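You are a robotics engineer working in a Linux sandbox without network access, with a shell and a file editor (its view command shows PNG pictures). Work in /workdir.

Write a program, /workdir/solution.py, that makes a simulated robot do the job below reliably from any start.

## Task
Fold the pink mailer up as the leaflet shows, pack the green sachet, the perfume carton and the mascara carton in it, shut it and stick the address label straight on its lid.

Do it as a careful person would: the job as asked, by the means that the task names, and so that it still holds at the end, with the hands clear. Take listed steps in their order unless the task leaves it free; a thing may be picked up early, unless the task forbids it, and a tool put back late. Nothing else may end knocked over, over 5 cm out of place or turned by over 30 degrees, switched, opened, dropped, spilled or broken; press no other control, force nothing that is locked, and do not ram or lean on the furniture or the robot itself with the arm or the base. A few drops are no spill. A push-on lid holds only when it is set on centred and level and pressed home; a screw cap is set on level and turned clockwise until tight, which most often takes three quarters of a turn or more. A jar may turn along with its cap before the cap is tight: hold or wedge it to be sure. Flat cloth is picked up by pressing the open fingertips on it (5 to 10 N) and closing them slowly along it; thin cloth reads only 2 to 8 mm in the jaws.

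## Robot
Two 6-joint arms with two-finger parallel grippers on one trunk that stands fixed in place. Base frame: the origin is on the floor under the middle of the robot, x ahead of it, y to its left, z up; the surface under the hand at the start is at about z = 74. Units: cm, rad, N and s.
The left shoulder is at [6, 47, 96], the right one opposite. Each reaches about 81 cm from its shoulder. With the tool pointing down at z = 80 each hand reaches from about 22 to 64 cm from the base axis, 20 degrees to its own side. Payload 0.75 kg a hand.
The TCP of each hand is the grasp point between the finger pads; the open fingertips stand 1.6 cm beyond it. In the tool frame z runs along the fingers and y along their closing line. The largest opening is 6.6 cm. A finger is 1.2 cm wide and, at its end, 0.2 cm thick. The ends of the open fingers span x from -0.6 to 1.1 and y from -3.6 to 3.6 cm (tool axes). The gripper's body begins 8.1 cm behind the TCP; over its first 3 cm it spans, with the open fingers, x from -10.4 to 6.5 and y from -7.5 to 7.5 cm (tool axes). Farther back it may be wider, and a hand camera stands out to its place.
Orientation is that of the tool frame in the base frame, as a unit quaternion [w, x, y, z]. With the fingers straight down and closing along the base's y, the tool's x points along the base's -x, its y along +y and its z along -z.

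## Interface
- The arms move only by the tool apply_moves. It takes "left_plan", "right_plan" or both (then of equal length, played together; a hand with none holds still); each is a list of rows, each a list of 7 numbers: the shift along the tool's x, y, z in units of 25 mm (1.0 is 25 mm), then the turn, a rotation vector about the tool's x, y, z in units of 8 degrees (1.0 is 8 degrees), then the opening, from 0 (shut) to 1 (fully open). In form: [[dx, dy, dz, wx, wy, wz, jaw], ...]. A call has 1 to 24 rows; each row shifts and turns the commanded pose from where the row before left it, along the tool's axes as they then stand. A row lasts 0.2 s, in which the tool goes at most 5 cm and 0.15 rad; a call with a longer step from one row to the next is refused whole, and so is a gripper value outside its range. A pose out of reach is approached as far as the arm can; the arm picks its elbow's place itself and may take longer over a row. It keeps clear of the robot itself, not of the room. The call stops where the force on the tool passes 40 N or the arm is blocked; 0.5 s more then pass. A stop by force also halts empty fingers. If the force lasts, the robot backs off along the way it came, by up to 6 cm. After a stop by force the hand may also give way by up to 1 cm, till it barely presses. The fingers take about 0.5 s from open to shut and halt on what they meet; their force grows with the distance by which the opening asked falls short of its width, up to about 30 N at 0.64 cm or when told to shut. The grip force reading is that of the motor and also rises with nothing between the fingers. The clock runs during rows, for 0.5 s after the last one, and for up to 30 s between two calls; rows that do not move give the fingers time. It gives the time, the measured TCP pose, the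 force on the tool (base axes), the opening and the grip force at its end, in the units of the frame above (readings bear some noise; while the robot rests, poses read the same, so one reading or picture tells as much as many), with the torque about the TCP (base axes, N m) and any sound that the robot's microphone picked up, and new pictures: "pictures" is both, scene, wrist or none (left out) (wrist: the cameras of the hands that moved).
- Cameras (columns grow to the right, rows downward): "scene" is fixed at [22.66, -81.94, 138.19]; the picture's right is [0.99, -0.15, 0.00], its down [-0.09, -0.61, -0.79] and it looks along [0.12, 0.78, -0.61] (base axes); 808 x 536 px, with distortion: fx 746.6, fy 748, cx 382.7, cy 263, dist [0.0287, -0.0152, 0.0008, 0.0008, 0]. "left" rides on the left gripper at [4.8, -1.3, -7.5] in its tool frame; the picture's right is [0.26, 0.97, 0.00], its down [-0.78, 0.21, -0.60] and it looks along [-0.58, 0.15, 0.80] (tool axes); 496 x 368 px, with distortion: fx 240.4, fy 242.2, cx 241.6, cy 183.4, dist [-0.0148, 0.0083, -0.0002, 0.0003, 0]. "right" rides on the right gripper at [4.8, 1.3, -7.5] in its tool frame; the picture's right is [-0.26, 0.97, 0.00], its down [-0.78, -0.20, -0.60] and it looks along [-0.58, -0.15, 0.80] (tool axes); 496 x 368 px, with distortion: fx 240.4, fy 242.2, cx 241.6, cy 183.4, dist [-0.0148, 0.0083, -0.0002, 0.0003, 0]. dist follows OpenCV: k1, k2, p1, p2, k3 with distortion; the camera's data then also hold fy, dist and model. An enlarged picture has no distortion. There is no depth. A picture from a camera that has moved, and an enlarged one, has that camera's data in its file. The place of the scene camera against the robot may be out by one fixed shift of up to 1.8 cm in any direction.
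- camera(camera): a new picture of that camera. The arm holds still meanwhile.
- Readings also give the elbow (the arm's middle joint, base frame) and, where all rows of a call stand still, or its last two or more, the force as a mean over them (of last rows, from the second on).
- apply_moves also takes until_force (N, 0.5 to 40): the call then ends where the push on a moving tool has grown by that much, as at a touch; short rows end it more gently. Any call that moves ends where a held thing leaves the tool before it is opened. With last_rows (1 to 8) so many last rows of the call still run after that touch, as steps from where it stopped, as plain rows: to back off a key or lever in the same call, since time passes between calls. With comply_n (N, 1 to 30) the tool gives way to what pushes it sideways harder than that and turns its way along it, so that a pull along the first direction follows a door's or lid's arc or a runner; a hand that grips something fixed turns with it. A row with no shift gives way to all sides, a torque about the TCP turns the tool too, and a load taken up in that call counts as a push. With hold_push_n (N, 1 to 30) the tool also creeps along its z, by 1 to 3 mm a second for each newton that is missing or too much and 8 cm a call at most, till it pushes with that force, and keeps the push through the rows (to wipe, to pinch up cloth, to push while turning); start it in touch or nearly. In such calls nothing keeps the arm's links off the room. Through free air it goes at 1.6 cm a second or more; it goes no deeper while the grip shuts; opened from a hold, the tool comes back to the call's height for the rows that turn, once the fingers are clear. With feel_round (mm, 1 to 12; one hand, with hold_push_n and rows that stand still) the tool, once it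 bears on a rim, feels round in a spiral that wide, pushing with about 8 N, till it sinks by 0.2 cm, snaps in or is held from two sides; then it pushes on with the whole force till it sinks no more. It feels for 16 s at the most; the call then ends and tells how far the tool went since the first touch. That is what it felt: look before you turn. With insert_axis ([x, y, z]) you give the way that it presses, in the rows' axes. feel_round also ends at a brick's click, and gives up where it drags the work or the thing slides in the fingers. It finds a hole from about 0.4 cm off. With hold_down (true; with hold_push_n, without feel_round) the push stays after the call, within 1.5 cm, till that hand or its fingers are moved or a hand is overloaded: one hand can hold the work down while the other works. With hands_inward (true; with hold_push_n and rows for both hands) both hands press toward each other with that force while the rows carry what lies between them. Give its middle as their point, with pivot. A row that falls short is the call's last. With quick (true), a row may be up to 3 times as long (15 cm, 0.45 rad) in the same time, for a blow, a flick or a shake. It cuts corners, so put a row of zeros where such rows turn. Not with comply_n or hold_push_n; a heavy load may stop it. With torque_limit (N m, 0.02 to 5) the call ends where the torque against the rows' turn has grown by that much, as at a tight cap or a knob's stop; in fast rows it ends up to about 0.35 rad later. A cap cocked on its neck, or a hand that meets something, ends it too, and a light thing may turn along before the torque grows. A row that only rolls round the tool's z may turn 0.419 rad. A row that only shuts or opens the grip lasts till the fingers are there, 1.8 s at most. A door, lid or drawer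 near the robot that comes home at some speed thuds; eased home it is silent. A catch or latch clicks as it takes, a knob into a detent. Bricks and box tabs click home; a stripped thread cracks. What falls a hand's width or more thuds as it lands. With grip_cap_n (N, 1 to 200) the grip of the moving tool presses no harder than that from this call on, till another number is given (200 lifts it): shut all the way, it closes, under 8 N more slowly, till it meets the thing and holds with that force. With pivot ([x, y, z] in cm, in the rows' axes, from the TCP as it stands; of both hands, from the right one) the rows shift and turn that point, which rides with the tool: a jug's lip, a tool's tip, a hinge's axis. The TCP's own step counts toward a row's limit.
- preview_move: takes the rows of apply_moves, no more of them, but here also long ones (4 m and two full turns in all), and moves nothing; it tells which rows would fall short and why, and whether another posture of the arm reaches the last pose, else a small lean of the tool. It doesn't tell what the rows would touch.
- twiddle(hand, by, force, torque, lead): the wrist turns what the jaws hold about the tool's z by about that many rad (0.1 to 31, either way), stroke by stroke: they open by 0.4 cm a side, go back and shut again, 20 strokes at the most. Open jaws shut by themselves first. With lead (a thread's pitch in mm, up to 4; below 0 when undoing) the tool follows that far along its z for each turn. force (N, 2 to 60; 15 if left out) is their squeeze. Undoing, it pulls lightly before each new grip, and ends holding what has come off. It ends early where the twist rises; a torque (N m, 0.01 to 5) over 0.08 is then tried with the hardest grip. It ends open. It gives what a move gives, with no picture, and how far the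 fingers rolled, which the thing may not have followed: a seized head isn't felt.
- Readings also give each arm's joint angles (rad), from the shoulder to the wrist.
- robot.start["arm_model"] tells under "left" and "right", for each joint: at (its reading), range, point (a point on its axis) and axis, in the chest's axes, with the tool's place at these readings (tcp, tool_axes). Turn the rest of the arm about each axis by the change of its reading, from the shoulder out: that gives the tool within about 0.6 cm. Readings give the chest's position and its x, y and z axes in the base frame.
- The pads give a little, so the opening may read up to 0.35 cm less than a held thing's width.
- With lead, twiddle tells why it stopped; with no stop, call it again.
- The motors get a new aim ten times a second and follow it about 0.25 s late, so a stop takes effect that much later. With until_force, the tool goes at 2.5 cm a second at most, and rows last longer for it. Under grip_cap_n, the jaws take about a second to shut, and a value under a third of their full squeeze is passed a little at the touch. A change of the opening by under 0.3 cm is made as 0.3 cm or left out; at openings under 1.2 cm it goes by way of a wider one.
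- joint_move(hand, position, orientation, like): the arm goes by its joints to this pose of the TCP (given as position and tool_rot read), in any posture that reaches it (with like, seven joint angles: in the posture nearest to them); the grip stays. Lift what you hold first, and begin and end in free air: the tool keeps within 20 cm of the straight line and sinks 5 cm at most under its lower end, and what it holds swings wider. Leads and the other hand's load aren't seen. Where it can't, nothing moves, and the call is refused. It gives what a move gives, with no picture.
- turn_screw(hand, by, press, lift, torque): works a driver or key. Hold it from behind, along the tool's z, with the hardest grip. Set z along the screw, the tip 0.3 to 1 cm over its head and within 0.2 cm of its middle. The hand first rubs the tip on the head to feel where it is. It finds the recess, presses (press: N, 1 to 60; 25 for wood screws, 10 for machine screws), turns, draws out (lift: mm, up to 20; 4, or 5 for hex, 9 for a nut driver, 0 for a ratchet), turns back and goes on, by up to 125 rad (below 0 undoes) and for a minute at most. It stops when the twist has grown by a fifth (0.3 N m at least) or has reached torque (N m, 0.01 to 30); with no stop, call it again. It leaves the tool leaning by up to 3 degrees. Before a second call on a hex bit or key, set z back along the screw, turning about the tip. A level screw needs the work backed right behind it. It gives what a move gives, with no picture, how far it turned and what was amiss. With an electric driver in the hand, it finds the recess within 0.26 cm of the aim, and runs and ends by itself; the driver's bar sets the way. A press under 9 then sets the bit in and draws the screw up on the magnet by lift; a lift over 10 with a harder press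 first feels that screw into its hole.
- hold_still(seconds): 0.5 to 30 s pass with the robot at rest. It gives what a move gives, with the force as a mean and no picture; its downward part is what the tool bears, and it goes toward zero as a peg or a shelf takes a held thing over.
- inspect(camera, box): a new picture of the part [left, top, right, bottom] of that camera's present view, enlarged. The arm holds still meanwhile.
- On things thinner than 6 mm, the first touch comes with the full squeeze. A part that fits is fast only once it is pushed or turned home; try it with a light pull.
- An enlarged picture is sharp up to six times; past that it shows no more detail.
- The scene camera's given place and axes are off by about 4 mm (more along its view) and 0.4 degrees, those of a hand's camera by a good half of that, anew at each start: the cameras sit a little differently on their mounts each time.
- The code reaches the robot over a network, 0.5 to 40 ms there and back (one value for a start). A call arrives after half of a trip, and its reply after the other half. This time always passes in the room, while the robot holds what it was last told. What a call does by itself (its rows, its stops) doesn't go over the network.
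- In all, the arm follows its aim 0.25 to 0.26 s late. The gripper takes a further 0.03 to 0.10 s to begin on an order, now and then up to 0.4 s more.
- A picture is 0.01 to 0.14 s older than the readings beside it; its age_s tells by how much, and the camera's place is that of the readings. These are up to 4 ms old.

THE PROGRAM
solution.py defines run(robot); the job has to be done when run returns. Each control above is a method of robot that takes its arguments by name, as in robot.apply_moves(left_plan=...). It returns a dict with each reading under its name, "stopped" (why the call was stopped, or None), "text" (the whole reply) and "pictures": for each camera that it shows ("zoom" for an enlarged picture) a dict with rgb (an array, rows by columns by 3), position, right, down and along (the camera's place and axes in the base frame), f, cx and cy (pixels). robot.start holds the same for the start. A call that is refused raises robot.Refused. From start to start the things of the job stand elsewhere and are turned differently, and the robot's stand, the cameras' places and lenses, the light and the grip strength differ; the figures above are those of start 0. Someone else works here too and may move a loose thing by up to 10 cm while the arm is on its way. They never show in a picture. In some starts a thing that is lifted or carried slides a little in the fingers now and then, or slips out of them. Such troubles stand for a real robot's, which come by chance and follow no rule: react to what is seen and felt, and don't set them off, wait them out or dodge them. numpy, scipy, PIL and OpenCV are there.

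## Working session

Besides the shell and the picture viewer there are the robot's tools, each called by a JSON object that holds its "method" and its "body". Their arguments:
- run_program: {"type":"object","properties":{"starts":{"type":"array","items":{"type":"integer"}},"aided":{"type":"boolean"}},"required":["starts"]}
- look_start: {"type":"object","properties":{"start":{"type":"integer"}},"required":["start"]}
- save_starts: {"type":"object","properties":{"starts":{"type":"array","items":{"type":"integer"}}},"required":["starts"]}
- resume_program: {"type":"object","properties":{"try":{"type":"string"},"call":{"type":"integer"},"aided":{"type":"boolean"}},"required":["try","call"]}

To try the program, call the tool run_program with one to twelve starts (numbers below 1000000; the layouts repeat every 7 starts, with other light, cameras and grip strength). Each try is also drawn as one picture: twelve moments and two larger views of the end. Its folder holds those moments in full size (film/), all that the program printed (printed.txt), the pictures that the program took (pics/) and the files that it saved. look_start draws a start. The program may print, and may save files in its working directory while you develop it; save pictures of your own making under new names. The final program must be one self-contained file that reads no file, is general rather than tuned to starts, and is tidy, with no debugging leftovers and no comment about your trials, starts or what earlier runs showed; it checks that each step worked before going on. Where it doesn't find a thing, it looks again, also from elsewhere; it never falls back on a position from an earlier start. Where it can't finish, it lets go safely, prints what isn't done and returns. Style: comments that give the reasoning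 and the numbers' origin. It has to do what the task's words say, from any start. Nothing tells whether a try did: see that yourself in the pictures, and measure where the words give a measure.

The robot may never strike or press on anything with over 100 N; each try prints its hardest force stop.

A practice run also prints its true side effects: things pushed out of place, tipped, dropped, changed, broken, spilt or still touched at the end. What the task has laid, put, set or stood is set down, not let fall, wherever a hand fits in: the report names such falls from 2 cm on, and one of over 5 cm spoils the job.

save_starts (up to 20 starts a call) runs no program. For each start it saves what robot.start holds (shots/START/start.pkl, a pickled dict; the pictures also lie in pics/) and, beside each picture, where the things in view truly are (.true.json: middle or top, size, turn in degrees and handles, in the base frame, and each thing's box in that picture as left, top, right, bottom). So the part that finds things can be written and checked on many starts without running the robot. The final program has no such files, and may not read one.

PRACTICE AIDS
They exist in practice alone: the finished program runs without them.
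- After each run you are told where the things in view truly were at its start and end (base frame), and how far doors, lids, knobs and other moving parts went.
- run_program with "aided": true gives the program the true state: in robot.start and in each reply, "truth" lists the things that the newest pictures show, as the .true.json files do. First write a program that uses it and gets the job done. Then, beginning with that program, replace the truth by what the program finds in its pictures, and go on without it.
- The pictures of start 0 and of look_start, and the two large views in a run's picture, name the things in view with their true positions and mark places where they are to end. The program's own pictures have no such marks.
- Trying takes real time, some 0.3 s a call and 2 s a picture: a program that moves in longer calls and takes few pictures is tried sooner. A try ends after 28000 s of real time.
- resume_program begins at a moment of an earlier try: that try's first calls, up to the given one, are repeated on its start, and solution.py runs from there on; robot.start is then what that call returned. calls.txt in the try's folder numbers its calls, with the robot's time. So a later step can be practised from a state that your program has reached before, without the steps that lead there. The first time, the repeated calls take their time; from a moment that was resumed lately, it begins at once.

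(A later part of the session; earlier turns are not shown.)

```bash
cd /workdir; ls; wc -l dev/*.py
```

```text
dev
pics
runs
shots
solution.py
start0
    78 dev/_s.py
    64 dev/base0.py
    25 dev/clr.py
    78 dev/d_dev.py
    24 dev/d_truth.py
    17 dev/e1.py
    15 dev/e2.py
    19 dev/e3.py
    62 dev/e4.py
     8 dev/e5.py
    46 dev/e6.py
    73 dev/exp0.py
    64 dev/exp1.py
    14 dev/kin.py
    32 dev/lib.py
    11 dev/mont.py
   101 dev/p1_motion.py
   134 dev/p2_model.py
    96 dev/p3_view.py
   165 dev/p4_belief.py
   156 dev/p5_rig.py
   414 dev/p6_fold.py
   120 dev/p7_shut.py
     9 dev/q.py
     9 dev/r_cal.py
     7 dev/s1.py
     3 dev/s2.py
     3 dev/s3.py
    11 dev/s4.py
     8 dev/s5.py
    63 dev/sim.py
    11 dev/t1.py
     8 dev/t10.py
     8 dev/t11.py
    12 dev/t2.py
    36 dev/t3.py
    20 dev/t4.py
    48 dev/t5.py
    17 dev/t6.py
    33 dev/t7.py
    21 dev/t8.py
     7 dev/t9.py
    64 dev/v0.py
  2214 total
```

```bash
cd /workdir/dev; cat p1_motion.py p2_model.py
```

```text
import re
from collections import namedtuple
from functools import partial
from itertools import product

import numpy as np
import cv2
from scipy.spatial.transform import Rotation

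HANDS = ("left", "right")
TIP = np.array([0.33, 0, 1.65])     # midway between the fingertips, in the tool frame
HALF_OPEN = 3.3     # half of the largest opening


def rotv(v):
    return cv2.Rodrigues(np.asarray(v, float))[0]


def logr(R):
    return Rotation.from_matrix(R).as_rotvec()


def rx(a):
    c, s = np.cos(a), np.sin(a)
    return np.array([[1, 0, 0], [0, c, -s], [0, s, c]])


def ry(a):
    c, s = np.cos(a), np.sin(a)
    return np.array([[c, 0, s], [0, 1, 0], [-s, 0, c]])


def rz(a):
    c, s = np.cos(a), np.sin(a)
    return np.array([[c, -s, 0], [s, c, 0], [0, 0, 1]])


rad, deg, norm = np.radians, np.degrees, np.linalg.norm
DOWN = np.diag([-1.0, 1.0, -1.0])


def vec(*a):
    return np.array(a, float)


def tool(azimuth, tilt, roll=0):
    """Fingers lean by tilt from straight down toward azimuth. With roll 0 the hand camera hangs
    underneath and the jaws close sideways; with roll +-90 one finger is below the other."""
    return rz(-rad(azimuth)) @ ry(-rad(tilt)) @ DOWN @ rz(-rad(roll))


SHOULDER = {"left": vec(6, 47, 96), "right": vec(6, -47, 96)}
SIDE = {"left": 1, "right": -1}
UPPER, FORE, HAND = vec(5.96, 0, 30), 30.0, 19.97
WRIST_RANGE = 3.03
STIFFNESS = vec(80, 260, 185, 37, 75, 37)
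LAG = vec(4, 11.5, 9.5, 3, 3, 5) * 1e-3
SAG = vec(0, 5.5, -1.5, 0, 0, 0) * 1e-3


def chain(hand, q):
    """TCP, tool axes, and each joint's point and axis, for angles counted the same way on both arms."""
    R = rz(q[0]); p = SHOULDER[hand]
    points, axes = [p, p], [R[:, 2], R[:, 1]]
    R = R @ ry(q[1]); p = p + R @ UPPER
    points.append(p); axes.append(R[:, 1])
    R = R @ ry(q[2]); p = p + FORE * R[:, 2]
    points += [p, p, p]; axes.append(R[:, 2])
    R = R @ rz(q[3]); axes.append(R[:, 1])
    R = R @ ry(q[4]); axes.append(R[:, 2])
    R = R @ rz(q[5])
    return p + HAND * R[:, 2], R, np.array(points), np.array(axes)


def joints(hand, p, R, near=None):
    """Elbow-up inverse of chain(); None where the wrist is out of reach."""
    w = p - HAND * R[:, 2] - SHOULDER[hand]
    upper, crank = norm(UPPER), np.arctan2(UPPER[0], UPPER[2])
    c = (w @ w - upper ** 2 - FORE ** 2) / (2 * upper * FORE)
    if abs(c) > 0.995:
        return None
    bend, yaw = np.arccos(c), np.arctan2(w[1], w[0])
    lift = np.arctan2(np.hypot(w[0], w[1]), w[2]) - np.arctan2(FORE * np.sin(bend), upper + FORE * np.cos(bend)) - crank
    M = (rz(yaw) @ ry(lift + bend + crank)).T @ R
    a, b, c = np.arctan2(M[1, 2], M[0, 2]), np.arccos(np.clip(M[2, 2], -1, 1)), np.arctan2(M[2, 1], -M[2, 0])
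    q = vec(yaw, lift, bend + crank, a, b, c)
    if near is not None:
        other = q + vec(0, 0, 0, np.pi, -2 * b, np.pi)
        both = [near + (x - near + np.pi) % (2 * np.pi) - np.pi for x in (q, other)]
        q = min(both, key=lambda x: norm(x - near))
    return q


def read_joints(reply, hand):
    a, s = reply[hand + "_joint angles"], -SIDE[hand]
    return vec(s * a[0], a[1], a[3], s * a[4], a[5], s * a[6])


def read_pose(reply, hand):
    w, x, y, z = reply[hand + "_tool_rot"]
    return vec(*reply[hand + "_position"]), Rotation.from_quat([x, y, z, w]).as_matrix()


TABLE = 74.0
HALF = 0.15         # half of the card's thickness


def blank():
    """The die-cut as {name: (parent, hinge place, direction away from the hinge, outline)}.

    Flat coordinates in cm: u runs toward the lid, v to the left, from the middle of the floor.
    Every outline starts and ends on its own hinge."""
    def both(half):
        return half + [(u, -v) for u, v in half[::-1]]

    def along(half):
        return half + [(-u, v) for u, v in half[::-1]]

    panels = {
        "floor": (None, 0, (0, 0), [(-5.66, 9.31), (5.66, 9.31), (5.66, -9.31), (-5.66, -9.31)]),
        "front": ("floor", 5.66, (-1, 0), both([(-5.66, 8.98), (-11.9, 8.98)])),
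        "back": ("floor", 5.66, (1, 0), both([(5.66, 8.98), (11.97, 8.98)])),
        "lid": ("back", 11.97, (1, 0), both([(11.97, 8.18), (22.8, 8.18)])),
        "flap": ("lid", 22.8, (1, 0), both([(22.8, 7.7), (26.3, 7.7), (27.3, 7.43), (28.03, 6.7), (28.3, 5.7)])),
    }
    ear = [(5.9, 8.98), (5.9, 13.75), (6.35, 14.22), (10.05, 14.22), (11.45, 11.7), (11.65, 8.98)]
    wing = [(12.1, 8.18), (12.25, 8.9), (12.6, 9.8), (13.25, 10.8), (14.2, 11.8), (15.6, 12.85), (16.75, 13.55),
            (20.15, 13.55), (22.05, 8.18)]
    for hand, s in SIDE.items():
        for name, parent, hinge, outline in (
                ("outer", "floor", 9.31, along([(5.7, 9.31), (5.7, 15.64)])),
                ("top", hand + " outer", 15.64, along([(5.3, 15.64), (5.3, 16.33)])),
                ("inner", hand + " top", 16.33, along([(5.3, 16.33), (5.0, 22.33)])),
                ("front ear", "front", 8.98, [(-u, v) for u, v in ear]),
                ("back ear", "back", 8.98, ear),
                ("wing", "lid", 8.18, wing)):
            panels[hand + " " + name] = (parent, hinge, (0, s), [(u, s * v) for u, v in outline])
    return panels


PANELS = blank()
NAMES = list(PANELS)
INDEX = {name: i for i, name in enumerate(NAMES)}
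PARENT = [INDEX.get(PANELS[n][0]) for n in NAMES]
OUTLINE = [np.c_[PANELS[n][3], np.zeros(len(PANELS[n][3]))] for n in NAMES]
AWAY = np.array([(*PANELS[n][2], 0) for n in NAMES], float)
HINGE = AWAY * np.array([PANELS[n][1] for n in NAMES])[:, None]
UP = vec(0, 0, 1)
AXIS = np.cross(AWAY, UP)
CARRIES = np.eye(len(NAMES), dtype=bool)        # CARRIES[a, b]: turning hinge a moves panel b
for _i in range(1, len(NAMES)):
    CARRIES[:, _i] |= CARRIES[:, PARENT[_i]]


def inward_sides(outline):
    """Unit normals and offsets of an outline's sides: a point p is inside where normals @ p > offsets."""
    d = np.roll(outline, -1, 0) - outline
    n = np.cross(UP, d) / norm(d, axis=1)[:, None]
    n *= np.sign(n[0] @ (outline.mean(0) - outline[0]))
    return n, (n * outline).sum(1)


SIDES = [inward_sides(o) for o in OUTLINE]


def rim_samples(spacing=0.45):
    """Points along all rims: panel, place, outward normal and the hinge they lie on (0 for a cut edge)."""
    rows = []
    for i, outline in enumerate(OUTLINE):
        for a, b, n in zip(outline, np.roll(outline, -1, 0), SIDES[i][0]):
            count = max(1, int(norm(b - a) / spacing))
            for t in (np.arange(count) + 0.5) / count:
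                p = a + (b - a) * t
                crease = [j for j in range(1, len(NAMES)) if (j == i or PARENT[j] == i)
                          and abs((p - HINGE[j]) @ AWAY[j]) < 1e-6
                          and abs(p - (OUTLINE[j][0] + OUTLINE[j][-1]) / 2).max() < norm(OUTLINE[j][0] - OUTLINE[j][-1]) / 2]
                notch = NAMES[i] == "front" and p[0] < -11 and abs(p[1]) < 1.3
                tab = NAMES[i].endswith("inner") and abs(p[1]) > 22.2 and 1.6 < abs(p[0]) < 4.3
                if not notch and not tab:
                    rows.append((i, p, -n, crease[0] if crease else 0))
    for s in (1, -1):
        for e in (1, -1):
            for u in (2.2, 2.7, 3.2, 3.7):      # the four slots in the floor
                rows += [(0, vec(e * u, s * 8.4, 0), vec(0, s, 0), 0), (0, vec(e * u, s * 8.95, 0), vec(0, -s, 0), 0)]
            rows += [(0, vec(e * 1.8, s * 8.67, 0), vec(e, 0, 0), 0), (0, vec(e * 4.15, s * 8.67, 0), vec(-e, 0, 0), 0)]
    for a in (-0.9, -0.3, 0.3, 0.9):            # the thumb notch in the front wall
        d = vec(np.cos(a), np.sin(a), 0)
        rows.append((INDEX["front"], vec(-11.9, 0, 0) + 1.1 * d, -d, 0))
    return [np.array(column) for column in zip(*rows)]


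RIM_PANEL, RIM_POINT, RIM_OUT, RIM_CREASE = rim_samples()


def placed(state):
    """Each panel's rotation and shift from flat coordinates into the base frame.

    state holds the floor's x, y, yaw, lift, two tilts, and then the sixteen fold angles (rad)."""
    R, t = np.empty((len(NAMES), 3, 3)), np.empty((len(NAMES), 3))
    R[0] = rotv((state[4], state[5], 0)) @ rz(state[2])
    t[0] = state[0], state[1], TABLE + HALF + state[3]
    for i in range(1, len(NAMES)):
        p = PARENT[i]
        R[i] = R[p] @ rotv(AXIS[i] * state[5 + i])
        t[i] = t[p] + (R[p] - R[i]) @ HINGE[i]
    return R, t


def panel_index(hand, name):
    return INDEX[name if name in INDEX else hand + " " + name]


def locate(folds, panel, u, v, behind=0.0):
    """Where a point of the blank's left half gets to, and its panel's axes, in the mailer's frame.

    folds gives degrees by panel name. The point lies behind the card's middle plane by that much,
    toward the face that lay on the table."""
    i, p, R = panel_index("left", panel), vec(u, v, -behind), np.eye(3)
    while i:
        turn = rotv(AXIS[i] * rad(folds[NAMES[i].replace("left ", "")]))
        i, p, R = PARENT[i], HINGE[i] + turn @ (p - HINGE[i]), turn @ R
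    return p + HALF * UP, R


def hidden(R, t, eye, points, own):
    """Which points another panel hides from the eye."""
    blocked = np.zeros(len(points), bool)
    for i, (n, offset) in enumerate(SIDES):
        e, p = (eye - t[i]) @ R[i], (points - t[i]) @ R[i]
        side = np.sign(e[2])
        behind = np.nonzero((p[:, 2] * side < HALF - 0.04) & (own != i))[0]
        p = p[behind]
        hit = p + (e - p) * ((side * HALF - p[:, 2]) / (e[2] - p[:, 2] + 1e-9))[:, None]
        blocked[behind[(hit @ n.T > offset + 0.01).all(1)]] = True
    return blocked
```

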